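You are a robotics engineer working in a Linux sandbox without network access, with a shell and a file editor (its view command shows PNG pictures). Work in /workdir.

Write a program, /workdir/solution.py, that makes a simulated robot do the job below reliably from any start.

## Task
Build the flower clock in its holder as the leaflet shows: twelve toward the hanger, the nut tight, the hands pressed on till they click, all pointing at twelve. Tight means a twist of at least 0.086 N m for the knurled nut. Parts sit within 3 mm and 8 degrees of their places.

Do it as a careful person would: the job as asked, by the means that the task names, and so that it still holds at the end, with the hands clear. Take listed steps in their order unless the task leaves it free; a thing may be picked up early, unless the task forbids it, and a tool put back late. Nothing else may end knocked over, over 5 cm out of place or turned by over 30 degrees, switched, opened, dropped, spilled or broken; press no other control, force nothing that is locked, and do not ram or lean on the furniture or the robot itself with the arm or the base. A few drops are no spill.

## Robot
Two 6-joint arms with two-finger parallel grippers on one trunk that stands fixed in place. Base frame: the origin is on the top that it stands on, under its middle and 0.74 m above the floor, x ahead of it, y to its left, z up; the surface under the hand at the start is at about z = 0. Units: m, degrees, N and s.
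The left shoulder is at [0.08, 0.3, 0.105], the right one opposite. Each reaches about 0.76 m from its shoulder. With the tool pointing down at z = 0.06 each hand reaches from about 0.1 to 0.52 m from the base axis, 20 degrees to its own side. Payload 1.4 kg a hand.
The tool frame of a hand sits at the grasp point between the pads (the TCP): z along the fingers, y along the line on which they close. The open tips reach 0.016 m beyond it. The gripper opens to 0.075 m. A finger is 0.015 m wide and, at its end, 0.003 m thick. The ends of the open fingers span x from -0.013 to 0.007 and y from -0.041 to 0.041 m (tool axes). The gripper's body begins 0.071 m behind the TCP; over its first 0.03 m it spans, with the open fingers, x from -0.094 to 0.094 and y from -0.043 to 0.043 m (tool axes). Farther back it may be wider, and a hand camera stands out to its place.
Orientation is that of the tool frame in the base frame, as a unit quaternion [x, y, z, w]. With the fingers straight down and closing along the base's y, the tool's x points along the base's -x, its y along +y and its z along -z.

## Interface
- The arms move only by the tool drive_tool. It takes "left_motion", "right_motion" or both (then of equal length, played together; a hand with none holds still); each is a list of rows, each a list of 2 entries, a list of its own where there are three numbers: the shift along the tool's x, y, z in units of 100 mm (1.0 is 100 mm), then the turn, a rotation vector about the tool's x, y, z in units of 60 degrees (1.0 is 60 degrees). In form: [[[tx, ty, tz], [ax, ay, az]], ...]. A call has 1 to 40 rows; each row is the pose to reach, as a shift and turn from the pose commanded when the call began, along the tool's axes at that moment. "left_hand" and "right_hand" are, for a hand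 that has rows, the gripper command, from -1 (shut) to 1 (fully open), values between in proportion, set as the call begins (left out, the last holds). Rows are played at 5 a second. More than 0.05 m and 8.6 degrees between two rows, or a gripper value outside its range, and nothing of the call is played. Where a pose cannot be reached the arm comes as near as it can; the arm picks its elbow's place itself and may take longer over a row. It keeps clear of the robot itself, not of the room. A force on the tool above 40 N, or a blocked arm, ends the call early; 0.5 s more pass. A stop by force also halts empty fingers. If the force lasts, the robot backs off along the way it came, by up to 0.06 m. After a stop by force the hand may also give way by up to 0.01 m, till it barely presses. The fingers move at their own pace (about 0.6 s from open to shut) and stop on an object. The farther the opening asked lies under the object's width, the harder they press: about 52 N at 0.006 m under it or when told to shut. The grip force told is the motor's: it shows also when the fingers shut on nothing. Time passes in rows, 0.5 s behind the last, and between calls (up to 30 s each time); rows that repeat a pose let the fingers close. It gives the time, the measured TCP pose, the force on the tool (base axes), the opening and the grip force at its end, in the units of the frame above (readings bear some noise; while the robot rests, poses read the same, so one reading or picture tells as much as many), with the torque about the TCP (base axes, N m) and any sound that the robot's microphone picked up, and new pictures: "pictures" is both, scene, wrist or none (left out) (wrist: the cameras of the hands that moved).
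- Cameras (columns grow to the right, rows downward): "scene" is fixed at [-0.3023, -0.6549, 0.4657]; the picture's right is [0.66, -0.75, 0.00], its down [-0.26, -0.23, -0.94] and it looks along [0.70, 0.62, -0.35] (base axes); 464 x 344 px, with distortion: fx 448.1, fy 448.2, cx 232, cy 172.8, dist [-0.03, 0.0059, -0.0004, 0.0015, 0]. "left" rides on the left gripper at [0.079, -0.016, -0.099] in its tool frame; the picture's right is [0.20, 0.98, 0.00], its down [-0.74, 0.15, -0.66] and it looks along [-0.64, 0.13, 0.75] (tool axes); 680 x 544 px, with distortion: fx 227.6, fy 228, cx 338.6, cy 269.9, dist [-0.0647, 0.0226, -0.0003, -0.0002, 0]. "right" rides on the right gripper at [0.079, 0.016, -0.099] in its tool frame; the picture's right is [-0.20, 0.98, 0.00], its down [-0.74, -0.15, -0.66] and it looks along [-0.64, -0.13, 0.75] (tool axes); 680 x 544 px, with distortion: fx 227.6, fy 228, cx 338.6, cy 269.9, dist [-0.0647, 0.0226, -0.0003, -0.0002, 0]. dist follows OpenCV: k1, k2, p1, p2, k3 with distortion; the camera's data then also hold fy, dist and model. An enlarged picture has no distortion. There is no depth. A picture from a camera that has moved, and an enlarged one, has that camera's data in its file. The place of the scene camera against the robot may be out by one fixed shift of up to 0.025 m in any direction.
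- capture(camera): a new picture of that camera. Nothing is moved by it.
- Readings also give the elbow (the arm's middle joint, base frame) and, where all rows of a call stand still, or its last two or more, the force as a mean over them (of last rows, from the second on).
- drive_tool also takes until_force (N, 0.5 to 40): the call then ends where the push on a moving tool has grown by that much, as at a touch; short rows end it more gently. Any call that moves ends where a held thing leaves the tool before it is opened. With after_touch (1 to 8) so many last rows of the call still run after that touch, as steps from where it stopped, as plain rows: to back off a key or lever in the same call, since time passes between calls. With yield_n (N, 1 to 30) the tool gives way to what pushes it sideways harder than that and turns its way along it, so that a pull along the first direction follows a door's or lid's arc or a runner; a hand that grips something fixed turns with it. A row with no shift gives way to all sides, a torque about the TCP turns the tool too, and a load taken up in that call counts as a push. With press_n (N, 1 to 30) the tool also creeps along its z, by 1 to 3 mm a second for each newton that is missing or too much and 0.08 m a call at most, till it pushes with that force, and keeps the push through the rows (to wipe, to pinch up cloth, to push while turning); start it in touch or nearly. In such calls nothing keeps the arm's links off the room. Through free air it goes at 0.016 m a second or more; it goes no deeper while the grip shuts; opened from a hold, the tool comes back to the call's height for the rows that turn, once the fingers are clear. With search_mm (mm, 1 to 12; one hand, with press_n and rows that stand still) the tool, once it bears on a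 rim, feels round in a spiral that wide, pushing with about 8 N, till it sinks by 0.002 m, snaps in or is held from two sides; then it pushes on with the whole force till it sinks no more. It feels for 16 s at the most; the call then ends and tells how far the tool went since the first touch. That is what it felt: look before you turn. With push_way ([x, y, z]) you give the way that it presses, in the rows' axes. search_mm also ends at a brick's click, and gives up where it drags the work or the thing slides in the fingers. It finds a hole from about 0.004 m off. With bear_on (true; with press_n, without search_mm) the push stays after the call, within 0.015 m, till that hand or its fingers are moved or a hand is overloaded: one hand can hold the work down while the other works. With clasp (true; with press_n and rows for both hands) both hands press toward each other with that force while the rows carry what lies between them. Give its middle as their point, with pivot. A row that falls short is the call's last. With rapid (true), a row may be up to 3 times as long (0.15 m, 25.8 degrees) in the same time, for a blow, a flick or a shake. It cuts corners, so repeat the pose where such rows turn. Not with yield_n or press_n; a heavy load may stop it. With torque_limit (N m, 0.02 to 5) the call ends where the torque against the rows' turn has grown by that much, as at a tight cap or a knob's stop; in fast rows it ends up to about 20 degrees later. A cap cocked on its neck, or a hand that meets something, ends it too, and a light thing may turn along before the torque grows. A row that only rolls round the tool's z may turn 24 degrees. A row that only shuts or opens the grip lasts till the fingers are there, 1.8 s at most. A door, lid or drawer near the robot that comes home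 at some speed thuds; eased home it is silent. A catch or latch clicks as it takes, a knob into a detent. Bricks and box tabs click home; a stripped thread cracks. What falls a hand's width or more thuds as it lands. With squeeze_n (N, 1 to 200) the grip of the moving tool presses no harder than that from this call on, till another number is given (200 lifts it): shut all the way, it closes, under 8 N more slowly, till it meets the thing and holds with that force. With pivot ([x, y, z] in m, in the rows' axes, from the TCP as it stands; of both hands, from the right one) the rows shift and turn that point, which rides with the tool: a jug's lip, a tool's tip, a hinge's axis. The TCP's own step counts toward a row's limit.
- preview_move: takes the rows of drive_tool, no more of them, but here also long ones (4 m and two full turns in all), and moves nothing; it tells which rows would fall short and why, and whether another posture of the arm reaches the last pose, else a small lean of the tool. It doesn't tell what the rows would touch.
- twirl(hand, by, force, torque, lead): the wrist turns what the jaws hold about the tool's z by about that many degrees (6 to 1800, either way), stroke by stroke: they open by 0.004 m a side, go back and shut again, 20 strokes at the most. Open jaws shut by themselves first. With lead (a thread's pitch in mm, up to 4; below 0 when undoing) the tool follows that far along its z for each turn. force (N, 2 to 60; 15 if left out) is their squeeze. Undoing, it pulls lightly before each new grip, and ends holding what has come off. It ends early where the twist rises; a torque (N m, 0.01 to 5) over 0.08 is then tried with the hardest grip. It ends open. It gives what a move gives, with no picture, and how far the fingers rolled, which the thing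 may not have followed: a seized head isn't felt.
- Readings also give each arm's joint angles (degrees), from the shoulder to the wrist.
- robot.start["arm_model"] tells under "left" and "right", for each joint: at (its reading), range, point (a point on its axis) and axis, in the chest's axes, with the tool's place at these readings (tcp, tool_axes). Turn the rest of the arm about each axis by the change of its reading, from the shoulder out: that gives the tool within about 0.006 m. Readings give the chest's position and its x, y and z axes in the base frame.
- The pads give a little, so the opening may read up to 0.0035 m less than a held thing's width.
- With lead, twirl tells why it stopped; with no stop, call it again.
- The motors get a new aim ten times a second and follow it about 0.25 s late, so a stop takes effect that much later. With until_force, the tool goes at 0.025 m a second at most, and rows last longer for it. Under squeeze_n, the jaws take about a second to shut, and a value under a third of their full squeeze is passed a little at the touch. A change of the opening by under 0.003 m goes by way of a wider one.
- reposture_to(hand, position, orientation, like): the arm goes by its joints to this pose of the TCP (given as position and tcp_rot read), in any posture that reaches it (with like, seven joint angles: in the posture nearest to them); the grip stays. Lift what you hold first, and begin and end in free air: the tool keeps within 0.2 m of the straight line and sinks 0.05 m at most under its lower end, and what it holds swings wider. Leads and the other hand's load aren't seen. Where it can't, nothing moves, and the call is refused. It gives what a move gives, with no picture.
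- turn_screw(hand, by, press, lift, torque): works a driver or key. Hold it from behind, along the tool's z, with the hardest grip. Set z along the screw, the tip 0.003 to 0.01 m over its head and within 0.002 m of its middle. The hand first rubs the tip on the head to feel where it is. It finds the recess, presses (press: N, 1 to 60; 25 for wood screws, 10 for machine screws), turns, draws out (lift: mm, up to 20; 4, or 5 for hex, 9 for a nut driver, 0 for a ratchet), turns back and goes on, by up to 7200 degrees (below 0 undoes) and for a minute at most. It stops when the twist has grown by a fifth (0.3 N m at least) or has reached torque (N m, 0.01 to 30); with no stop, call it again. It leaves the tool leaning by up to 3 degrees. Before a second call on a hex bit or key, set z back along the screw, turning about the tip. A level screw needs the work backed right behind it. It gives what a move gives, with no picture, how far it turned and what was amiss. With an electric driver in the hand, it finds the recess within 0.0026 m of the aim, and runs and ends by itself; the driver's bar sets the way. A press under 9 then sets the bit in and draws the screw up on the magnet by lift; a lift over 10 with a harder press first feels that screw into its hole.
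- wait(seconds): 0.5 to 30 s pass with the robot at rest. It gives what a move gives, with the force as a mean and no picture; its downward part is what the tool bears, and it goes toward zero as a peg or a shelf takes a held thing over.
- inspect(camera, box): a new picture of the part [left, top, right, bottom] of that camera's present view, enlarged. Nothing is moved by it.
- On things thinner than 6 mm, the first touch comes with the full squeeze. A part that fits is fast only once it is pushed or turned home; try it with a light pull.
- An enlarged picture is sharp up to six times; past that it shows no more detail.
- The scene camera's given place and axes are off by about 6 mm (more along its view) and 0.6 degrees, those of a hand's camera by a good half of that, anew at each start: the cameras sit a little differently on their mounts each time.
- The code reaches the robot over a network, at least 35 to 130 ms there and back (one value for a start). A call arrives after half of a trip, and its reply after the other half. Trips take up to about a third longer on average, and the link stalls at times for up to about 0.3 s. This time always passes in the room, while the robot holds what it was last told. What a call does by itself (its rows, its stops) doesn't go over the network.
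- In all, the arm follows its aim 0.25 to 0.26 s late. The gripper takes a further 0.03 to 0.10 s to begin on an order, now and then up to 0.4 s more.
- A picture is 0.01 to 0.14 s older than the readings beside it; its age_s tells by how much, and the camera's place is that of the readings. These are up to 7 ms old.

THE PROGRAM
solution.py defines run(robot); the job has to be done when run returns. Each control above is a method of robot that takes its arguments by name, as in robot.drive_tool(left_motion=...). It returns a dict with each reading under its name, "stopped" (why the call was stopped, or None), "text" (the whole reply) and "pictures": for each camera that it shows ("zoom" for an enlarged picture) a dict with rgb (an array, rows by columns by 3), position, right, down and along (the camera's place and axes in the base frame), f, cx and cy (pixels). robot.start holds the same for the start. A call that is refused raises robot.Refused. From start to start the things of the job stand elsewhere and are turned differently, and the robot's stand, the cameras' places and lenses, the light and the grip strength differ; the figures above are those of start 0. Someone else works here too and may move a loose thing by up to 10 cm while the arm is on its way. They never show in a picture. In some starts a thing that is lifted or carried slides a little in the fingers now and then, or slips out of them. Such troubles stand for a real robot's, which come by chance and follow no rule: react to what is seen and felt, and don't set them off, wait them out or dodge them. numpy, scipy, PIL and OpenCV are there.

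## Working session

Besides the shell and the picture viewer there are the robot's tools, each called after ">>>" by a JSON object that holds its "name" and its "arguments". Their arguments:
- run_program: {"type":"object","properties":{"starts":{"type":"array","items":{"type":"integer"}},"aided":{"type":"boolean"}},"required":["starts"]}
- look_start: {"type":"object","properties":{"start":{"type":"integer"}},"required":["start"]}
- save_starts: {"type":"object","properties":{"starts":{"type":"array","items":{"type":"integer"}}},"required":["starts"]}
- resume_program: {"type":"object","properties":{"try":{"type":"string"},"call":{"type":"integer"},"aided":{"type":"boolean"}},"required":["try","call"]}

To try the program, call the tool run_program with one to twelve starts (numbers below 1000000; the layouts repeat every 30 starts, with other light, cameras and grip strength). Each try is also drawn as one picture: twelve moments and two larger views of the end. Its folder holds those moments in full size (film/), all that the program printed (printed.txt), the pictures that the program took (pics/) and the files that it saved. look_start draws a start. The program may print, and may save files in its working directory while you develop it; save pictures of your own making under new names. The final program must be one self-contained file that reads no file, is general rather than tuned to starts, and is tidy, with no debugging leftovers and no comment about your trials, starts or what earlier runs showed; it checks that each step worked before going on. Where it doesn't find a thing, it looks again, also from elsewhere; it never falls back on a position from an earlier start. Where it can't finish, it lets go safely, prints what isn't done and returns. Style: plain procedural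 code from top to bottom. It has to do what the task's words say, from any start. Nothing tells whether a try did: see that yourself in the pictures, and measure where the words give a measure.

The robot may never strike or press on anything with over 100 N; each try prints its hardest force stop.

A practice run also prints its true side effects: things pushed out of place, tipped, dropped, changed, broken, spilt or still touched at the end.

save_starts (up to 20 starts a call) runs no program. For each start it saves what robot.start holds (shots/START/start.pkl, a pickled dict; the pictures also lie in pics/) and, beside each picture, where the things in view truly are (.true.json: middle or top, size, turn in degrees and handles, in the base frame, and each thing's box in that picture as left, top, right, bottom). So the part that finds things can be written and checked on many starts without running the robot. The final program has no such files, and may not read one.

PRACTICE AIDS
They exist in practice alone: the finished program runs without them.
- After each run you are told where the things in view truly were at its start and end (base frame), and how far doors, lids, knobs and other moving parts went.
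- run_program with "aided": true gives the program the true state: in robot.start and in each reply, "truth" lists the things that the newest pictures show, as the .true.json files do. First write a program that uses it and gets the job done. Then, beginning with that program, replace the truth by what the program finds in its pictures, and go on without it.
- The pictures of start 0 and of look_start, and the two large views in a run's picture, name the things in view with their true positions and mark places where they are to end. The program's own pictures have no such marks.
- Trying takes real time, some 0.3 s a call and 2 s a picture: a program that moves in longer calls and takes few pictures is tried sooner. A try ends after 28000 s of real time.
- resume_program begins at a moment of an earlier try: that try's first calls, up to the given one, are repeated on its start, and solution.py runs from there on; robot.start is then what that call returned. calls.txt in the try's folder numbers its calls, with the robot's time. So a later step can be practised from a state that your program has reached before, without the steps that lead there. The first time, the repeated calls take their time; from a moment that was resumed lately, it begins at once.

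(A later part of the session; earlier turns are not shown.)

>>> {"name": "run_program", "arguments": {"starts": [22,23,28,201,204,207,210,216], "aided": true}}

```text
start 22: the program ran to its end; ended at 421 s after 405 calls; force stops 0; side effects: none; picture: runs/027_start22/film.png
truly, at the start (base frame, m): steel hanger middle [0.344, 0.269, 0.021], turned -89.0 degrees; rubber gasket middle [0.455, 0.271, 0.021], turned -89.0 degrees; dial spacer middle [0.433, -0.364, 0.012], turned -33.0 degrees; flowered dial middle [0.352, 0.144, 0.064], turned -89.0 degrees; brass washer middle [0.353, -0.256, 0.021], turned -97.0 degrees; knurled nut middle [0.294, -0.249, 0.024], turned -97.0 degrees; hour hand middle [0.315, -0.307, 0.023], turned -97.0 degrees; minute hand middle [0.315, -0.367, 0.023], turned -97.0 degrees; second hand middle [0.309, -0.427, 0.023], turned -97.0 degrees; hands board middle [0.343, -0.34, 0.012], turned -97.0 degrees; dial board middle [0.386, 0.195, 0.034], turned -89.0 degrees; clock movement middle [0.355, -0.06, 0.067], turned -90.0 degrees; clock holder middle [0.355, -0.06, 0.024], turned -90.0 degrees; clock leaflet middle [0.614, 0.013, 0.133], turned -89.0 degrees; cork block middle [0.615, 0.56, 0.018], turned -102.0 degrees
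truly, at the end (base frame, m): flowered dial middle [0.354, -0.06, 0.068], turned -93.0 degrees; brass washer middle [0.367, -0.299, 0.009], turned -95.0 degrees; knurled nut middle [0.265, -0.23, 0.012], turned -127.0 degrees; hour hand middle [0.383, -0.161, 0.003], turned 137.0 degrees; minute hand middle [0.387, -0.216, 0.003], turned -106.0 degrees; second hand middle [0.4, -0.169, 0.003], turned -76.0 degrees; hands board middle [0.343, -0.34, 0.012], turned -97.0 degrees; clock movement middle [0.355, -0.06, 0.067], turned -90.0 degrees; clock holder middle [0.355, -0.06, 0.024], turned -90.0 degrees; clock leaflet middle [0.614, 0.013, 0.133], turned -89.0 degrees; dial board middle [0.386, 0.195, 0.034], turned -89.0 degrees
spac@205 wash 91>z8-10 t0 d43; nut 46>z8-16 t180 d26; hour 97>z0-5 t0 d57; minu 90>z0-5 t0 d25; seco 89>z-1-7 t7 d31;

start 23: the program ran to its end; ended at 416 s after 371 calls; force stops 0; side effects: none; picture: runs/027_start23/film.png
truly, at the start (base frame, m): steel hanger middle [0.278, 0.436, 0.021], turned -55.0 degrees; rubber gasket middle [0.369, 0.499, 0.021], turned -55.0 degrees; dial spacer middle [0.338, -0.048, 0.004], turned 88.0 degrees; flowered dial middle [0.355, 0.337, 0.064], turned -55.0 degrees; brass washer middle [0.36, -0.165, 0.021], turned -113.0 degrees; knurled nut middle [0.304, -0.142, 0.024], turned -113.0 degrees; hour hand middle [0.309, -0.204, 0.023], turned -113.0 degrees; minute hand middle [0.292, -0.262, 0.023], turned -113.0 degrees; second hand middle [0.27, -0.318, 0.023], turned -113.0 degrees; hands board middle [0.326, -0.244, 0.012], turned -113.0 degrees; dial board middle [0.355, 0.398, 0.034], turned -55.0 degrees; clock movement middle [0.355, 0.09, 0.067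], turned -90.0 degrees; clock holder middle [0.355, 0.09, 0.024], turned -90.0 degrees; clock leaflet middle [0.625, 0.09, 0.133], turned -90.0 degrees; cd spindle middle [0.625, -0.53, 0.043], turned 90.0 degrees
truly, at the end (base frame, m): flowered dial middle [0.354, 0.091, 0.068], turned -90.0 degrees; brass washer middle [0.376, 0.038, 0.069], turned -88.0 degrees; knurled nut middle [0.313, -0.123, 0.012], turned -106.0 degrees; hour hand middle [0.339, -0.176, 0.011], turned -101.0 degrees; minute hand middle [0.349, -0.191, 0.011], turned -103.0 degrees; second hand middle [0.293, -0.295, 0.011], turned -113.0 degrees; hands board middle [0.326, -0.244, 0.012], turned -113.0 degrees; dial board middle [0.355, 0.398, 0.034], turned -55.0 degrees; clock movement middle [0.355, 0.091, 0.067], turned -90.0 degrees; clock holder middle [0.355, 0.09, 0.024], turned -90.0 degrees
spac@187 wash 103>z69-70 t0 d4; nut 49>z8-16 t0 d3; hour 67>z8-13 t0 d13; minu 95>z8-13 t0 d16; seco 69>z8-14 t0 d21;

start 28: the program ran to its end; ended at 364 s after 289 calls; force stops 0; side effects: none; picture: runs/027_start28/film.png
truly, at the start (base frame, m): steel hanger middle [0.28, 0.465, 0.021], turned -121.0 degrees; rubber gasket middle [0.376, 0.409, 0.021], turned -121.0 degrees; flowered dial middle [0.222, 0.355, 0.064], turned -121.0 degrees; brass washer middle [0.343, -0.074, 0.021], turned -97.0 degrees; knurled nut middle [0.283, -0.067, 0.024], turned -97.0 degrees; hour hand middle [0.305, -0.125, 0.023], turned -97.0 degrees; minute hand middle [0.304, -0.185, 0.023], turned -97.0 degrees; second hand middle [0.298, -0.245, 0.023], turned -97.0 degrees; dial board middle [0.277, 0.38, 0.034], turned -121.0 degrees; hands board middle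 [0.332, -0.159, 0.012], turned -97.0 degrees; clock movement middle [0.305, 0.09, 0.067], turned -90.0 degrees; clock holder middle [0.305, 0.09, 0.024], turned -90.0 degrees; clock leaflet middle [0.585, 0.077, 0.133], turned -90.0 degrees; cd spindle middle [0.575, -0.53, 0.043], turned 90.0 degrees
truly, at the end (base frame, m): steel hanger middle [0.356, 0.327, 0.009], turned -107.0 degrees; rubber gasket middle [0.305, 0.09, 0.077], turned -172.0 degrees; flowered dial middle [0.222, 0.355, 0.064], turned -121.0 degrees; brass washer middle [0.361, -0.064, 0.009], turned -12.0 degrees; knurled nut middle [0.188, -0.023, 0.004], turned -85.0 degrees; hour hand middle [0.33, 0.001, 0.003], turned -90.0 degrees; minute hand middle [0.294, 0.038, 0.031], turned -174.0 degrees; second hand middle [0.343, 0.054, 0.051], turned -91.0 degrees; clock movement middle [0.305, 0.09, 0.067], turned -90.0 degrees; clock holder middle [0.305, 0.09, 0.024], turned -90.0 degrees; dial board middle [0.277, 0.38, 0.034], turned -120.0 degrees; hands board middle [0.333, -0.158, 0.012], turned -97.0 degrees; clock leaflet middle [0.585, 0.077, 0.133], turned -90.0 degrees
hang 125>z8-9 t0 d16; gask 124>z68-87 t33 d2; ! the dial spacer is not where it was; wash 48>z8-10 t180 d22; nut 34>z0-8 t0 d4; hour 94>z0-5 t0 d13; minu 115>z7-56 t58 d40; seco 110>z48-54 t0 d19;

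start 201: the program ran to its end; ended at 433 s after 396 calls; force stops 0; side effects: none; picture: runs/027_start201/film.png
truly, at the start (base frame, m): steel hanger middle [0.333, 0.318, 0.021], turned -94.0 degrees; rubber gasket middle [0.444, 0.311, 0.021], turned -94.0 degrees; dial spacer middle [0.2, -0.076, 0.004], turned -109.0 degrees; flowered dial middle [0.331, 0.193, 0.064], turned -94.0 degrees; brass washer middle [0.388, -0.232, 0.021], turned -113.0 degrees; knurled nut middle [0.333, -0.208, 0.024], turned -113.0 degrees; hour hand middle [0.337, -0.27, 0.023], turned -113.0 degrees; minute hand middle [0.321, -0.328, 0.023], turned -113.0 degrees; second hand middle [0.299, -0.384, 0.023], turned -113.0 degrees; dial board middle [0.369, 0.241, 0.034], turned -94.0 degrees; hands board middle [0.355, -0.31, 0.012], turned -113.0 degrees; clock holder middle [0.355, -0.01, 0.024], turned -90.0 degrees; clock leaflet middle [0.632, -0.061, 0.133], turned -92.0 degrees; cork block middle [0.615, 0.61, 0.018], turned -102.0 degrees; cd spindle middle [0.625, -0.63, 0.043], turned 90.0 degrees
truly, at the end (base frame, m): flowered dial middle [0.355, -0.01, 0.068], turned -91.0 degrees; brass washer middle [0.391, -0.141, 0.001], turned -17.0 degrees; knurled nut middle [0.347, -0.169, 0.009], turned 82.0 degrees; hour hand middle [0.342, -0.258, 0.011], turned -110.0 degrees; minute hand middle [0.326, -0.316, 0.012], turned -19.0 degrees; second hand middle [0.293, -0.35, 0.011], turned 110.0 degrees; hands board middle [0.355, -0.31, 0.012], turned -113.0 degrees; dial board middle [0.369, 0.241, 0.034], turned -94.0 degrees; clock movement middle [0.355, -0.01, 0.067], turned -90.0 degrees; clock holder middle [0.355, -0.01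, 0.024], turned -90.0 degrees; clock leaflet middle [0.632, -0.061, 0.133], turned -92.0 degrees
spac@186 wash 114>z0-2 t180 d12; nut 66>z-1-18 t146 d31; hour 49>z8-13 t0 d9; minu 45>z4-21 t90 d18; seco 66>z8-14 t0 d36;

start 204: the program ran to its end; ended at 356 s after 307 calls; force stops 0; side effects: none; picture: runs/027_start204/film.png
truly, at the start (base frame, m): steel hanger middle [0.302, 0.434, 0.021], turned -73.0 degrees; rubber gasket middle [0.408, 0.466, 0.021], turned -73.0 degrees; dial spacer middle [0.219, 0.016, 0.004], turned -60.0 degrees; flowered dial middle [0.343, 0.316, 0.064], turned -73.0 degrees; brass washer middle [0.294, -0.15, 0.021], turned -76.0 degrees; knurled nut middle [0.236, -0.165, 0.024], turned -76.0 degrees; hour hand middle [0.277, -0.211, 0.023], turned -76.0 degrees; minute hand middle [0.299, -0.268, 0.023], turned -76.0 degrees; second hand middle [0.315, -0.325, 0.023], turned -76.0 degrees; dial board middle [0.363, 0.374, 0.034], turned -73.0 degrees; hands board middle [0.315, -0.233, 0.012], turned -76.0 degrees; clock movement middle [0.355, 0.09, 0.067], turned -90.0 degrees; clock holder middle [0.355, 0.09, 0.024], turned -90.0 degrees; clock leaflet middle [0.621, 0.092, 0.133], turned -90.0 degrees; cd spindle middle [0.625, -0.53, 0.043], turned 90.0 degrees
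truly, at the end (base frame, m): steel hanger middle [0.404, 0.374, 0.009], turned 1.0 degrees; rubber gasket middle [0.355, 0.09, 0.077], turned -137.0 degrees; dial spacer middle [0.216, 0.022, 0.004], turned -60.0 degrees; flowered dial middle [0.423, 0.312, 0.009], turned -52.0 degrees; brass washer middle [0.305, -0.13, 0.009], turned 29.0 degrees; knurled nut middle [0.289, 0.003, 0.004], turned -75.0 degrees; minute hand middle [0.45, 0.111, 0.003], turned -167.0 degrees; second hand middle [0.377, -0.267, 0.011], turned -81.0 degrees; hands board middle [0.315, -0.233, 0.012], turned -76.0 degrees; dial board middle [0.363, 0.374, 0.034], turned -73.0 degrees; clock movement middle [0.355, 0.09, 0.067], turned -90.0 degrees; clock holder middle [0.355, 0.09, 0.024], turned -90.0 degrees; cd spindle middle [0.625, -0.53, 0.043], turned 90.0 degrees
hang 132>z8-9 t180 d73; gask 124>z67-88 t37 d5; spac 31>z0-8 t0 d11; wash 48>z8-10 t180 d19; nut 103>z0-8 t0 d1; hour 123>z39-68 t142 d25; minu 112>z0-5 t0 d88; seco 87>z8-14 t0 d20;

start 207: the program ran to its end; ended at 447 s after 434 calls; force stops 0; side effects: none; picture: runs/027_start207/film.png
truly, at the start (base frame, m): steel hanger middle [0.279, 0.466, 0.021], turned -86.0 degrees; rubber gasket middle [0.389, 0.474, 0.021], turned -86.0 degrees; dial spacer middle [0.273, -0.132, 0.012], turned 53.0 degrees; flowered dial middle [0.293, 0.342, 0.064], turned -86.0 degrees; brass washer middle [0.375, -0.115, 0.021], turned -82.0 degrees; knurled nut middle [0.315, -0.123, 0.024], turned -82.0 degrees; hour hand middle [0.351, -0.174, 0.023], turned -82.0 degrees; minute hand middle [0.365, -0.232, 0.023], turned -82.0 degrees; second hand middle [0.375, -0.292, 0.023], turned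 -82.0 degrees; hands board middle [0.386, -0.2, 0.012], turned -82.0 degrees; dial board middle [0.324, 0.394, 0.034], turned -86.0 degrees; clock movement middle [0.355, 0.09, 0.067], turned -90.0 degrees; clock holder middle [0.355, 0.09, 0.024], turned -90.0 degrees; clock leaflet middle [0.632, 0.068, 0.133], turned -89.0 degrees; cd spindle middle [0.625, -0.53, 0.043], turned 90.0 degrees
truly, at the end (base frame, m): flowered dial middle [0.354, 0.09, 0.068], turned -90.0 degrees; brass washer middle [0.356, -0.114, 0.009], turned -102.0 degrees; knurled nut middle [0.34, -0.061, 0.004], turned 102.0 degrees; hour hand middle [0.359, -0.18, 0.013], turned 169.0 degrees; minute hand middle [0.36, 0.004, 0.001], turned -91.0 degrees; second hand middle [0.436, 0.009, 0.003], turned -110.0 degrees; clock movement middle [0.355, 0.09, 0.067], turned -90.0 degrees; clock holder middle [0.355, 0.09, 0.024], turned -90.0 degrees; hands board middle [0.386, -0.2, 0.012], turned -82.0 degrees; dial board middle [0.324, 0.394, 0.034], turned -86.0 degrees; clock leaflet middle [0.632, 0.068, 0.133], turned -89.0 degrees
spac@199 wash 109>z8-10 t180 d29; nut 138>z0-8 t180 d15; hour 80>z5-21 t92 d14; minu 124>z-4-6 t174 d37; seco 113>z0-6 t0 d37;

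start 210: the program ran to its end; ended at 424 s after 379 calls; force stops 0; side effects: none; picture: runs/027_start210/film.png
truly, at the start (base frame, m): steel hanger middle [0.291, 0.374, 0.021], turned -76.0 degrees; rubber gasket middle [0.399, 0.4, 0.021], turned -76.0 degrees; dial spacer middle [0.381, -0.286, 0.012], turned -74.0 degrees; flowered dial middle [0.326, 0.254, 0.064], turned -76.0 degrees; brass washer middle [0.304, -0.25, 0.021], turned -82.0 degrees; knurled nut middle [0.244, -0.258, 0.024], turned -82.0 degrees; hour hand middle [0.28, -0.309, 0.023], turned -82.0 degrees; minute hand middle [0.295, -0.368, 0.023], turned -82.0 degrees; second hand middle [0.305, -0.427, 0.023], turned -82.0 degrees; dial board middle [0.348, 0.311, 0.034], turned -76.0 degrees; hands board middle [0.315, -0.335, 0.012], turned -82.0 degrees; clock movement middle [0.355, -0.01, 0.067], turned -90.0 degrees; clock leaflet middle [0.604, -0.068, 0.133], turned -87.0 degrees; clock holder middle [0.355, -0.01, 0.024], turned -90.0 degrees; cork block middle [0.615, 0.61, 0.018], turned -102.0 degrees; cd spindle middle [0.625, -0.63, 0.043], turned 90.0 degrees
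truly, at the end (base frame, m): flowered dial middle [0.354, -0.01, 0.068], turned -88.0 degrees; brass washer middle [0.348, -0.194, 0.001], turned -69.0 degrees; knurled nut middle [0.355, -0.026, 0.073], turned -32.0 degrees; hour hand middle [0.358, -0.229, 0.011], turned -79.0 degrees; minute hand middle [0.319, -0.352, 0.011], turned -82.0 degrees; second hand middle [0.452, -0.175, 0.003], turned -31.0 degrees; clock movement middle [0.355, -0.01, 0.067], turned -90.0 degrees; hands board middle [0.315, -0.334, 0.012], turned -82.0 degrees; clock holder middle [0.355, -0.01, 0.024], turned -90.0 degrees; clock leaflet middle [0.604, -0.068, 0.133], turned -87.0 degrees; dial board middle [0.348, 0.311, 0.034], turned -76.0 degrees
spac@193 wash 116>z0-2 t0 d10; nut 113>z69-77 t0 d10; hour 95>z8-13 t0 d23; minu 62>z8-13 t0 d27; seco 103>z0-6 t0 d62;

start 216: the program ran to its end; ended at 295 s after 257 calls; force stops 0; side effects: none; picture: runs/027_start216/film.png
truly, at the start (base frame, m): steel hanger middle [0.303, 0.427, 0.021], turned -102.0 degrees; rubber gasket middle [0.412, 0.405, 0.021], turned -102.0 degrees; dial spacer middle [0.375, -0.145, 0.012], turned 137.0 degrees; flowered dial middle [0.284, 0.303, 0.064], turned -102.0 degrees; knurled nut middle [0.22, -0.194, 0.024], turned -79.0 degrees; minute hand middle [0.277, -0.3, 0.023], turned -79.0 degrees; second hand middle [0.289, -0.358, 0.023], turned -79.0 degrees; dial board middle [0.328, 0.345, 0.034], turned -102.0 degrees; hands board middle [0.295, -0.266, 0.012], turned -79.0 degrees; clock movement middle [0.305, 0.04, 0.067], turned -90.0 degrees; clock holder middle [0.305, 0.04, 0.024], turned -90.0 degrees; clock leaflet middle [0.562, -0.046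, 0.133], turned -85.0 degrees; cd spindle middle [0.575, -0.58, 0.043], turned 90.0 degrees; cork block middle [0.565, 0.66, 0.018], turned -102.0 degrees
truly, at the end (base frame, m): steel hanger middle [0.321, 0.517, 0.001], turned 46.0 degrees; rubber gasket middle [0.423, 0.367, 0.009], turned -110.0 degrees; dial spacer middle [0.374, -0.142, 0.012], turned 138.0 degrees; flowered dial middle [0.284, 0.303, 0.064], turned -102.0 degrees; knurled nut middle [0.255, -0.124, 0.004], turned -175.0 degrees; minute hand middle [0.289, -0.28, 0.011], turned -83.0 degrees; second hand middle [0.337, -0.33, 0.011], turned -90.0 degrees; hands board middle [0.295, -0.265, 0.012], turned -79.0 degrees; dial board middle [0.328, 0.345, 0.034], turned -102.0 degrees; clock movement middle [0.305, 0.04, 0.067], turned -90.0 degrees; clock holder middle [0.305, 0.04, 0.024], turned -90.0 degrees; clock leaflet middle [0.562, -0.046, 0.133], turned -85.0 degrees; cd spindle middle [0.575, -0.58, 0.043], turned 90.0 degrees; cork block middle [0.565, 0.66, 0.018], turned -102.0 degrees
hang 121>z0-1 t180 d83; gask 127>z8-11 t0 d3; spac 40>z8-16 t0 d6; wash 111>z8-10 t0 d29; nut 79>z0-8 t180 d30; hour 99>z0-5 t0 d7; minu 53>z8-13 t0 d14; seco 72>z8-14 t0 d19;
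```

```bash
cd /workdir; ls; ls runs | tail -30; wc -l src/*; ls dev
```

```text
bak
dev
pics
runs
shots
solution.py
src
start0
tmp
023_start131
023_start133
023_start136
023_start137
023_start152
023_start155
023_start159
023_start185
023_start189
024_start20
024_start21
024_start22
024_start23
024_start24
024_start25
024_start26
024_start27
024_start28
024_start29
025_start22
026_start26
026_start28
027_start201
027_start204
027_start207
027_start210
027_start216
027_start22
027_start23
027_start28
   340 src/a_geom.py
   202 src/b_shapes.py
   507 src/c_vision.py
   254 src/d_motion.py
   375 src/e_plan.py
   602 src/f_tasks.py
    80 src/z_run.py
  2360 total
__pycache__
base.py
build.py
calib.py
draw.py
ed.py
fing.pkl
fiterr.py
fitfing.py
fitfix.py
fithand.py
hooks.py
kin.py
kin0.py
lg.sh
lib.py
lint.py
mont.py
nutlog.py
off1.py
off2.py
off3.py
off4.py
offlib.py
offplan.py
plot.py
prog.py
rect.py
s1.py
s2.py
s3.py
s4.py
s6.py
s_log.py
stiff.py
t1.py
t73.py
t_dial.py
t_find.py
t_hands.py
t_share.py
t_spin.py
t_track.py
t_trunk.py
t_truth.py
t_watch.py
t_watch2.py
tz.py
vis.py
```

```bash
cd /workdir; cat src/a_geom.py src/b_shapes.py
```

```text
"""Builds the flower clock: hanger, gasket, spacer, dial, washer, nut, then the three hands.

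The arms are soft and their readings are off by millimetres, so all fits are steered by the hand
cameras.  Outlines of known shapes are matched in the pictures, and a Kalman filter keeps the arms'
errors and the poses of all things.  Lengths are in metres and joint angles in degrees.
"""
import re
from itertools import product

import cv2
import numpy as np
from scipy.spatial import ConvexHull
from scipy.spatial.transform import Rotation

MM = 0.001
DEG = np.pi / 180
SIDE = {"left": 1, "right": -1}
OTHER = {"left": "right", "right": "left"}

W = {}  # all that is known in this run: readings, commands, the filter and the things


class Unfinished(Exception):
    """A step could not be done."""


class Mishap(Exception):
    """A try at a step went wrong, and the step may be tried again."""


# ---------------------------------------------------------------- poses

def rx(a):
    c, s = np.cos(a * DEG), np.sin(a * DEG)
    return np.array([[1, 0, 0], [0, c, -s], [0, s, c]])


def ry(a):
    c, s = np.cos(a * DEG), np.sin(a * DEG)
    return np.array([[c, 0, s], [0, 1, 0], [-s, 0, c]])


def rz(a):
    c, s = np.cos(a * DEG), np.sin(a * DEG)
    return np.array([[c, -s, 0], [s, c, 0], [0, 0, 1]])


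def pose(p=(0, 0, 0), R=None):
    T = np.eye(4)
    T[:3, 3] = p
    if R is not None:
        T[:3, :3] = R
    return T


def inv(T):
    return pose(-T[:3, :3].T @ T[:3, 3], T[:3, :3].T)


def to_pose(v):
    return pose(v[:3], cv2.Rodrigues(np.array(v[3:6], float))[0])


def to_vector(T):
    R = T[:3, :3]
    a = np.array([R[2, 1] - R[1, 2], R[0, 2] - R[2, 0], R[1, 0] - R[0, 1]]) / 2
    s = np.linalg.norm(a)
    return np.r_[T[:3, 3], a * (np.arctan2(s, (np.trace(R) - 1) / 2) / s if s > 1e-12 else 1)]


def apply(T, P):
    return np.asarray(P, float) @ T[:3, :3].T + T[:3, 3]


def lifted(T, dz):
    return pose((0, 0, dz)) @ T


def wrap(a):
    return (a + 180) % 360 - 180


def yaw_of(T):
    return np.arctan2(T[1, 0], T[0, 0]) / DEG


def tilt_of(T):
    return np.arccos(np.clip(T[2, 2], -1, 1)) / DEG


def downward(yaw, lean=0.0):
    """Fingers down and closing level, their tips leaning toward the heading yaw."""
    return rz(yaw) @ ry(180 - lean)


# ---------------------------------------------------------------- the arm

LOW = np.array([-148, -88, 22, -88, 2, -118.0])
HIGH = np.array([173, 118, 175, 88, 178, 118.0])
UPPER_ARM, FOREARM, WRIST = 0.264, np.array([0.245, 0, 0.06]), 0.074
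TCP_OFFSET = np.array([0.044, 0, 0.1663])


def arm_base(hand):
    return np.array([0.06, 0.3 * SIDE[hand], 0.105])


def chain(hand, q):
    """The tool's pose, and a point and the axis of each joint from the shoulder's pitch on."""
    s = SIDE[hand]
    R = rz(-s * q[0])
    p = arm_base(hand) + R @ [0.02, 0, 0]
    joints = [(p, R[:, 1])]
    R = R @ ry(q[1])
    p = p + R[:, 2] * UPPER_ARM
    joints.append((p, R[:, 1]))
    R = R @ ry(q[2] - 90)
    p = p + R @ FOREARM
    joints.append((p, R[:, 1]))
    R = R @ ry(q[3])
    p = p + R[:, 0] * WRIST
    joints.append((p, s * R[:, 2]))
    R = R @ rz(s * (q[4] - 90))
    joints.append((p, -s * R[:, 0]))
    R = R @ rx(-s * q[5]) @ ry(90)
    return pose(p + R @ TCP_OFFSET, R), joints


def forward(hand, q):
    return chain(hand, q)[0]


def inverse(hand, T):
    """Joint angles for a tool pose, or None where it is too far."""
    s = SIDE[hand]
    w = T[:3, 3] - T[:3, :3] @ TCP_OFFSET - arm_base(hand)
    heading = np.arctan2(w[1], w[0]) / DEG
    M = rz(-heading) @ T[:3, :3] @ ry(-90)
    pitch = np.arctan2(-M[2, 0], M[0, 0])
    u = np.hypot(w[0], w[1]) - 0.02 - WRIST * np.cos(pitch)
    v = w[2] + WRIST * np.sin(pitch)
    fore = np.linalg.norm(FOREARM)
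    k = (u * u + v * v - UPPER_ARM ** 2 - fore ** 2) / (2 * UPPER_ARM * fore)
    if abs(k) > 1:
        return None
    bend = np.arccos(k)
    shoulder = (np.arctan2(u, v) - np.arctan2(fore * np.sin(bend), UPPER_ARM + fore * k)) / DEG
    elbow = (bend + np.arctan2(FOREARM[2], FOREARM[0])) / DEG
    return np.array([-s * heading, shoulder, elbow, wrap(pitch / DEG - shoulder - elbow + 90),
                     90 + s * np.arcsin(np.clip(M[1, 0], -1, 1)) / DEG,
                     -s * np.arctan2(-M[1, 2], M[1, 1]) / DEG])


def joint_room(q):
    return -99.0 if q is None else min((q - LOW).min(), (HIGH - q).min())


def gravity_load(hand, q):
    """Rough torques of the links' weight on the joints from the shoulder's pitch on."""
    T, joints = chain(hand, q)
    P = np.array([p for p, _ in joints])
    A = np.array([a for _, a in joints])
    centres = np.vstack([(P[:3] + P[1:4]) / 2, P[3], apply(T, [-0.03, 0, -0.09])])
    weights = 9.8 * np.array([1.4, 1.0, 0.47, 0.4, 0.7])
    beyond = np.triu(np.ones((5, 5))) * weights
    lever = beyond @ centres - beyond.sum(1)[:, None] * P
    return lever[:, 0] * A[:, 1] - lever[:, 1] * A[:, 0]


def read_pose(hand):
    r = W["read"]
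    return pose(r[hand + "_position"], Rotation.from_quat(r[hand + "_tcp_rot"]).as_matrix())


def read_joints(hand):
    q = inverse(hand, read_pose(hand))
    told = np.delete(np.array(W["read"][hand + "_joint angles"], float), 2)
    return told if q is None or np.abs(q - told).max() > 8 else q


def opening(hand):
    return W["read"][hand + "_width"]


# ---------------------------------------------------------------- the filter

# Per arm: joint offsets, sag under load, place of the foot, place of the tool, and a part that
# holds only near the posture in which it was seen.
PASSING = np.array([0.6 * MM] * 3 + [0.2 * DEG] * 3)
ARM_SIGMA = np.r_[[2.0] * 6, 0.15, 0.2, 0.8, 0.8, 1.5, [4 * MM] * 3, [0.7 * DEG] * 2,
                  [0.6 * MM] * 3, [0.3 * DEG] * 3, PASSING]
ARM_AT = {"left": 0, "right": len(ARM_SIGMA)}


def start_filter(names):
    n = 2 * len(ARM_SIGMA)
    W["at"] = {name: n + 6 * k for k, name in enumerate(names)}
    W["x"] = np.zeros(n + 6 * len(names))
    W["P"] = np.diag(np.r_[ARM_SIGMA, ARM_SIGMA, np.zeros(6 * len(names))] ** 2)
    W["things"] = {}
    W["last_seen"] = {hand: read_joints(hand) for hand in SIDE}


def arm_slots(hand):
    return np.arange(len(ARM_SIGMA)) + ARM_AT[hand]


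def thing_slots(name):
    return np.arange(6) + W["at"][name]


def tool_pose(hand, q=None, x=None):
    """Where the tool truly is at these joint readings."""
    q = read_joints(hand) if q is None else q
    e = (W["x"] if x is None else x)[arm_slots(hand)]
    T = forward(hand, q + e[:6] + np.r_[0, e[6:11] * gravity_load(hand, q)])
    foot = pose(arm_base(hand))
    return foot @ to_pose(np.r_[e[11:16], 0]) @ inv(foot) @ T @ to_pose(e[16:22] + e[22:28])


def joints_for(hand, T):
    """The joint readings at which the tool truly is at T, or None."""
    aim = T
    for _ in range(5):
        q = inverse(hand, aim)
        if q is None:
            aim = pose((arm_base(hand) - aim[:3, 3]) * 0.02) @ aim
            continue
        miss = inv(tool_pose(hand, q)) @ T
        aim = aim @ miss
    return inverse(hand, aim) if q is not None else None


def thing_pose(name, x=None):
    thing = W["things"][name]
    T = thing["origin"] @ to_pose((W["x"] if x is None else x)[thing_slots(name)])
    if thing["on"] in SIDE:
        return tool_pose(thing["on"], None, x) @ T
    return thing_pose(thing["on"], x) @ T if thing["on"] else T


def is_on(name, other):
    return name in W["things"] and W["things"][name]["on"] == other


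def slots_behind(name):
    if name in SIDE:
        return arm_slots(name)
    if name is None:
        return np.zeros(0, int)
    return np.r_[thing_slots(name), slots_behind(W["things"][name]["on"])]


def frame(name, x=None):
    if name in SIDE:
        return tool_pose(name, None, x)
    return np.eye(4) if name is None else thing_pose(name, x)


def relative(a, b):
    """The pose of b seen from a, and how it changes (in b's axes) with the filter's state."""
    T = inv(frame(a)) @ frame(b)
    H = np.zeros((6, len(W["x"])))
    for i in np.setxor1d(slots_behind(a), slots_behind(b)):
        x = W["x"].copy()
        x[i] += 1e-5
        H[:, i] = to_vector(inv(T) @ inv(frame(a, x)) @ frame(b, x)) / 1e-5
    return T, H


def spread(side, up, tilt, turn):
    """Standard deviations of a pose, from millimetres and degrees."""
    return np.array([side * MM, side * MM, up * MM, tilt * DEG, tilt * DEG, turn * DEG])


def suppose(name, on, T, sigma):
    """Forgets what was known of a thing and takes it to be about at T on another."""
    i = thing_slots(name)
    W["things"][name] = {"on": on, "origin": T}
    W["x"][i] = 0
    W["P"][i, :] = W["P"][:, i] = 0
    W["P"][i, i] = sigma ** 2


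def doubt(name, sigma):
    """Allows that a thing has shifted; what the pads grip by its sides can only slide along them."""
    thing, i = W["things"][name], thing_slots(name)
    ways = np.diag(sigma)
    if thing["on"] in SIDE and name != DIAL:
        closing = thing["origin"][1, :3]
        ways[:3] -= np.outer(closing, closing) @ ways[:3]
        ways[3:, 3:5] = np.outer(closing, closing) @ ways[3:, 3:5]
    W["P"][np.ix_(i, i)] += ways @ ways.T


def displace(name, change):
    """Takes a thing to have moved by a pose given in its own frame."""
    hand_over(name, W["things"][name]["on"])
    W["things"][name]["origin"] = W["things"][name]["origin"] @ change


def hand_over(name, on):
    """From now on the thing moves with another thing or with a hand."""
    T, H = relative(on, name)
    i = thing_slots(name)
    F = np.eye(len(W["x"]))
    F[i] = H
    W["P"] = F @ W["P"] @ F.T
    W["x"][i] = 0
    W["things"][name] = {"on": on, "origin": T}


def belief():
    return W["x"].copy(), W["P"].copy(), dict(W["things"])


def go_back_to(earlier):
    W["x"], W["P"], W["things"] = earlier[0].copy(), earlier[1].copy(), dict(earlier[2])


def fade(hand, least=0.0):
    """What was learnt of an arm's error near one posture fades as the arm moves on."""
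    q = read_joints(hand)
    keep = np.exp(-least - np.linalg.norm((q - W["last_seen"][hand]) * [1, 1, 1, 0.7, 0.5, 0.3]) / 25)
    i = arm_slots(hand)[-6:]
    W["x"][i] *= keep
    W["P"][i, :] *= keep
    W["P"][:, i] *= keep
    W["P"][i, i] += (1 - keep ** 2) * PASSING ** 2
    W["last_seen"][hand] = q


def learn(H, shift, information):
    """Takes in a relative pose that was fitted with the filter's own prediction as its prior."""
    P = W["P"]
    C = H @ P @ H.T + 1e-14 * np.eye(6)
    W["x"] = W["x"] + P @ H.T @ np.linalg.solve(C, shift)
    P = P - P @ H.T @ np.linalg.solve(np.eye(6) + information @ C, information) @ H @ P
    W["P"] = (P + P.T) / 2


# ---------------------------------------------------------------- shapes

# A part's origin is the middle of its hole's lower end; its x points to twelve.
# radius, height, radius of the hole if its edge shows well, height of the seat on the clock, board, place on it (all mm)
PARTS = {
    "steel hanger": (15.0, 1.0, 4.4, 56.0, "dial board", (-59, 75, 20)),
    "rubber gasket": (12.0, 2.5, 5.0, 57.0, "dial board", (70, 75, 20)),
    "dial spacer": (20.0, 8.0, 4.5, 59.5, None, None),
    "flowered dial": (60.0, 1.2, 4.3, 67.5, "dial board", (-35, -50, 63)),
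    "brass washer": (9.3, 1.6, 4.7, 68.7, "hands board", (0, 85, 20)),
    "knurled nut": (9.2, 8.0, 5.0, 70.3, "hands board", (-60, 85, 20)),
    "hour hand": (6.05, 5.0, 0.0, 80.0, "hands board", (-45, 30, 20)),
    "minute hand": (6.05, 5.0, 0.0, 85.0, "hands board", (-45, -30, 20)),
    "second hand": (6.05, 4.8, 0.0, 90.0, "hands board", (-45, -90, 20)),
}
RADIUS, HEIGHT, HOLE, SEAT = ({name: row[k] * MM for name, row in PARTS.items()} for k in range(4))
HANGER, GASKET, SPACER, DIAL, WASHER, NUT = list(PARTS)[:6]
FIXTURES = ("holder", "movement", "dial board", "hands board")
# Half of a pointer's outline as (length, half width), and the height of its upper face
POINTER = {
    "hour hand": np.array([[6, 2.25], [23.8, 3.87], [34.4, 0.3]]) * MM,
    "minute hand": np.array([[6, 1.82], [33.7, 3.1], [48.9, 0.3]]) * MM,
    "second hand": np.array([[6, 0.77], [35.7, 1.32], [51.4, 0.3]]) * MM,
}
POINTER_TOP = 0.8 * MM
HANGER_CORNERS = np.array([[40, 3, 12.15], [-6, 7, 8.15], [-6, -7, 8.15], [40, -3, 12.15]]) * MM  # x, y, radius
DIAL_DOTS = np.array([rz(30 * hour)[:2, 0] * 0.05 for hour in range(12) if hour % 3])
# Steps of the movement's shaft: radius, foot, top
SHAFT = np.array([[3.9, 56, 80], [2.6, 80, 85], [1.7, 85, 90], [0.9, 90, 94]]) * MM
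SHAFT_TIP = SHAFT[-1, 2]
THREAD_START, PITCH = 76.3 * MM, 1.0 * MM
BOARD = np.array([110, 120, 8]) * MM
PLATE, BLOCK, CASE = np.array([[65, 65, 7.4], [39.2, 39.2, 48.4], [28, 28, 55.2]]) * MM
# Corners of a finger: tool x, distance behind its pad, tool z
FINGER = np.array([[5.26, 0, 16], [5.91, 2.74, 16.91], [6.06, 7.64, -11.33], [6.59, 21.65, -46],
                   [-5.07, 0, 16], [-17.76, 0, 2.13], [-40.59, 1.62, -23.46]]) * MM
TIP = 16 * MM
FULL_OPENING = 0.075
ANY, BLUER, WARMER, WHITER = 0, 1, -1, 2


def is_round(name):
    return name in (GASKET, SPACER, WASHER, NUT)


def box_corners(low, high):
    return np.array([[x, y, z] for x in (low[0], high[0]) for y in (low[1], high[1]) for z in (low[2], high[2])])


def slab_corners(size, foot=0.0):
    return box_corners((-size[0], -size[1], foot), size)


def disc_corners(radius, low, high, at=(0, 0)):
    a = np.arange(16) * np.pi / 8
    return np.array([[at[0] + radius * np.cos(t), at[1] + radius * np.sin(t), z] for t in a for z in (low, high)])


def faces(corners):
    return np.unique(ConvexHull(corners).equations.round(7), axis=0)


def solids_of(name):
    """Convex pieces of a thing, as far as they hide others."""
    if name == "holder":
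        return [slab_corners(BLOCK)]
    if name == "movement":
        return [slab_corners(CASE, BLOCK[2])] + [disc_corners(*step) for step in SHAFT]
    if name == "dial board":
        return [disc_corners(0.012, 0, 0.063, np.array(PARTS[DIAL][5]) * MM)]
    if name == "hands board":
        return []
    if name == HANGER:
        return [np.vstack([disc_corners(r, 0, HEIGHT[name], (x, y)) for x, y, r in HANGER_CORNERS])]
    pieces = [disc_corners(RADIUS[name], 0, HEIGHT[name])]
    if name in POINTER:
        pieces.append([[x, s * y, z] for x, y in POINTER[name] for s in (1, -1) for z in (0, POINTER_TOP)])
    return pieces


SOLIDS = {name: [faces(c) for c in solids_of(name)] for name in (*FIXTURES, *PARTS)}
FINGER_PIECES = [np.vstack([FINGER[[0, 1, 2, 4, 5]], np.array([[6, 0, -12], [-5, 2.5, 16]]) * MM]),
                 np.vstack([FINGER[[2, 3, 5, 6]], np.array([[6, 0, -11], [8, 0, -60], [8, 27, -56], [8, 20, -72],
                                                            [-65, 0, -50], [-65, 12, -60]]) * MM])]
FINGER_SOLIDS = {s: [faces(c * [1, s, 1]) for c in FINGER_PIECES] for s in (1, -1)}
PALM_SOLID = faces(box_corners((-0.085, -0.047, -0.2), (0.008, 0.047, -0.058)))
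PALM = [box_corners((-0.094, -0.045, -0.12), (0.01, 0.045, -0.071)), box_corners((-0.08, -0.036, -0.2), (-0.008, 0.036, -0.12)),
        box_corners((-0.01, -0.03, -0.125), (0.094, 0.03, -0.084))]
PALM_SOLIDS = [faces(corners) for corners in PALM]


def balls(points, radius):
    return np.c_[points, np.full(len(points), radius)]


def link_balls(hand, q):
    """Balls that cover an arm: those of its foot and upper arm, and those from the elbow to the wrist."""
    shoulder, elbow, wrist, swivel, _ = (p for p, _ in chain(hand, q)[1])
    foot = arm_base(hand) * [1, 1, 0.3]
    return (balls(np.vstack([foot, np.linspace(shoulder, elbow, 7)]), 0.042),
            balls(np.vstack([np.linspace(elbow, wrist, 7), swivel]), 0.04))


def finger_corners(width):
    return np.vstack([c * [1, s, 1] + [0, s * width / 2, 0] for c in FINGER_PIECES for s in (1, -1)])


def line(a, b, n, margin=0.06):
    """Points of an outline, each with its direction."""
    a, b = np.array(a, float), np.array(b, float)
    t = np.linspace(margin, 1 - margin, n)[:, None]
    return np.hstack([a + (b - a) * t, np.tile((b - a) / np.linalg.norm(b - a), (n, 1))])


def arc(radius, z, start, end, n, at=(0, 0)):
    a = start + (end - start) * (np.arange(n) + 0.5) / n
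    c, s, o = np.cos(a), np.sin(a), np.zeros(n)
    return np.c_[at[0] + radius * c, at[1] + radius * s, o + z, -s, c, o]


def ring_points(radius, z, n, at=(0, 0)):
    return arc(radius, z, 0, 2 * np.pi, n, at)[:, :3]


def slab_outline(size, foot, eye, n, upright=False, lower=True):
    x, y, top = size
    corners = [(x, y), (-x, y), (-x, -y), (x, -y)]
    facing = [eye[1] > y, eye[0] < -x, eye[1] < -y, eye[0] > x]
    parts = []
    for i in range(4):
        a, b = corners[i], corners[(i + 1) % 4]
        if lower or not facing[i]:
            z = foot if facing[i] else top
            parts.append(line((*a, z), (*b, z), n))
        if upright and facing[i] != facing[i - 1]:
            parts.append(line((*a, top), (*a, foot), n // 2, 0.15) if facing[i] else line((*a, foot), (*a, top), n // 2, 0.15))
    return np.vstack(parts)


def flanks(radius, low, high, eye, n):
    """The two upright lines that bound a cylinder as seen from the eye."""
    toward = np.arctan2(eye[1], eye[0])
    half = np.arccos(min(radius / max(np.hypot(eye[0], eye[1]), 1e-6), 1))
    feet = [radius * np.array([np.cos(a), np.sin(a)]) for a in (toward + half, toward - half)]
    return np.vstack([line((*foot, low), (*foot, high), n, 0.1) for foot in feet])


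def marked(points, inside=ANY):
    """Adds how the inside of an outline, which runs anticlockwise, differs from the outside."""
    return np.c_[points, np.full(len(points), inside)]


def outline(name, eye):
    """The edges of a thing that show from the eye, all in the thing's own frame."""
    near = np.arctan2(eye[1], eye[0])
    if name in ("dial board", "hands board"):
        return marked(slab_outline(BOARD, 0, eye, 40), BLUER)
    if name == "holder":
        block = slab_outline(BLOCK, PLATE[2], eye, 20, upright=True)
        behind = eye + (block[:, :3] - eye) * ((eye[2] - PLATE[2]) / (eye[2] - block[:, 2]))[:, None]
        on_plate = np.abs(behind[:, :2]).max(1) < PLATE[0] - 3 * MM
        return np.vstack([marked(slab_outline(PLATE, 0, eye, 24), BLUER), marked(block[on_plate], WARMER)])
    if name == "movement":
        edges = [flanks(r, low + 0.5 * MM, top - MM, eye, n) for (r, low, top), n in zip(SHAFT, (14, 4, 4, 3))]
        edges += [arc(r, low, near - 1.1, near + 1.1, 7) for r, low, _ in SHAFT[1:3]]
        return marked(np.vstack(edges))
    radius, height = RADIUS[name], HEIGHT[name]
    if name == HANGER:
        edges = []
        for k, (x, y, r) in enumerate(HANGER_CORNERS):
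            out, (u, v, s) = rz(90 * k + 90)[:, 0], HANGER_CORNERS[(k + 1) % 4]
            edges += [arc(r, 0, k * np.pi / 2, (k + 1) * np.pi / 2, 6, (x, y)),
                      line([x, y, 0] + r * out, [u, v, 0] + s * out, (14, 6, 14, 3)[k])]
        edges = np.vstack(edges)
        edges[:, 2] = height * (np.cross(edges[:, 3:], eye - edges[:, :3])[:, 2] > 0)
        holes = [arc(HOLE[name], height, 0, 2 * np.pi, 16), arc(HOLE[name], height, 0.7, 2 * np.pi - 0.7, 12, (0.038, 0))]
        return marked(np.vstack([edges, *holes]))
    n, bevel = 60 if name == DIAL else 20, 0.35 * MM * (name in POINTER)
    edges = [arc(radius, bevel, near - 1.5, near + 1.5, n), arc(radius, height - bevel, near + 1.5, near + 2 * np.pi - 1.5, n)]
    if height > 4 * MM:
        edges.append(flanks(radius, 0.5 * MM, height - 0.5 * MM, eye, 4))
    if HOLE[name]:
        edges.append(arc(HOLE[name], height, 0, 2 * np.pi, 16))
    if name == DIAL:
        edges += [arc(1.8 * MM, height, 0, 2 * np.pi, 6, dot) for dot in DIAL_DOTS]
    if name not in POINTER:
        return marked(np.vstack(edges))
    shape = np.c_[POINTER[name], [POINTER_TOP / 2] * 3]
    edges[1] = edges[1][(edges[1][:, 0] < 0) | (np.abs(edges[1][:, 1]) > shape[0, 1] + MM)]
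    sides = [line(a, b, 9, 0.1) for side in (shape * [1, -1, 1], shape[::-1]) for a, b in zip(side, side[1:])]
    return np.vstack([marked(np.vstack(edges)), marked(np.vstack(sides), WARMER if name == "second hand" else WHITER)])


def finger_outline(hand, width):
    edges = []
    for s in (1, -1):
        P = np.c_[FINGER[:, 0], s * (width / 2 + FINGER[:, 1]), FINGER[:, 2]]
        edges += [line(P[a], P[b], n, margin) for a, b, n, margin in
                  [(0, 1, 3, 0.3), (1, 2, 14, 0.1), (2, 3, 14, 0.1), (0, 4, 6, 0.2), (4, 5, 10, 0.1), (5, 6, 8, 0.1)]]
    return marked(np.vstack(edges))
```

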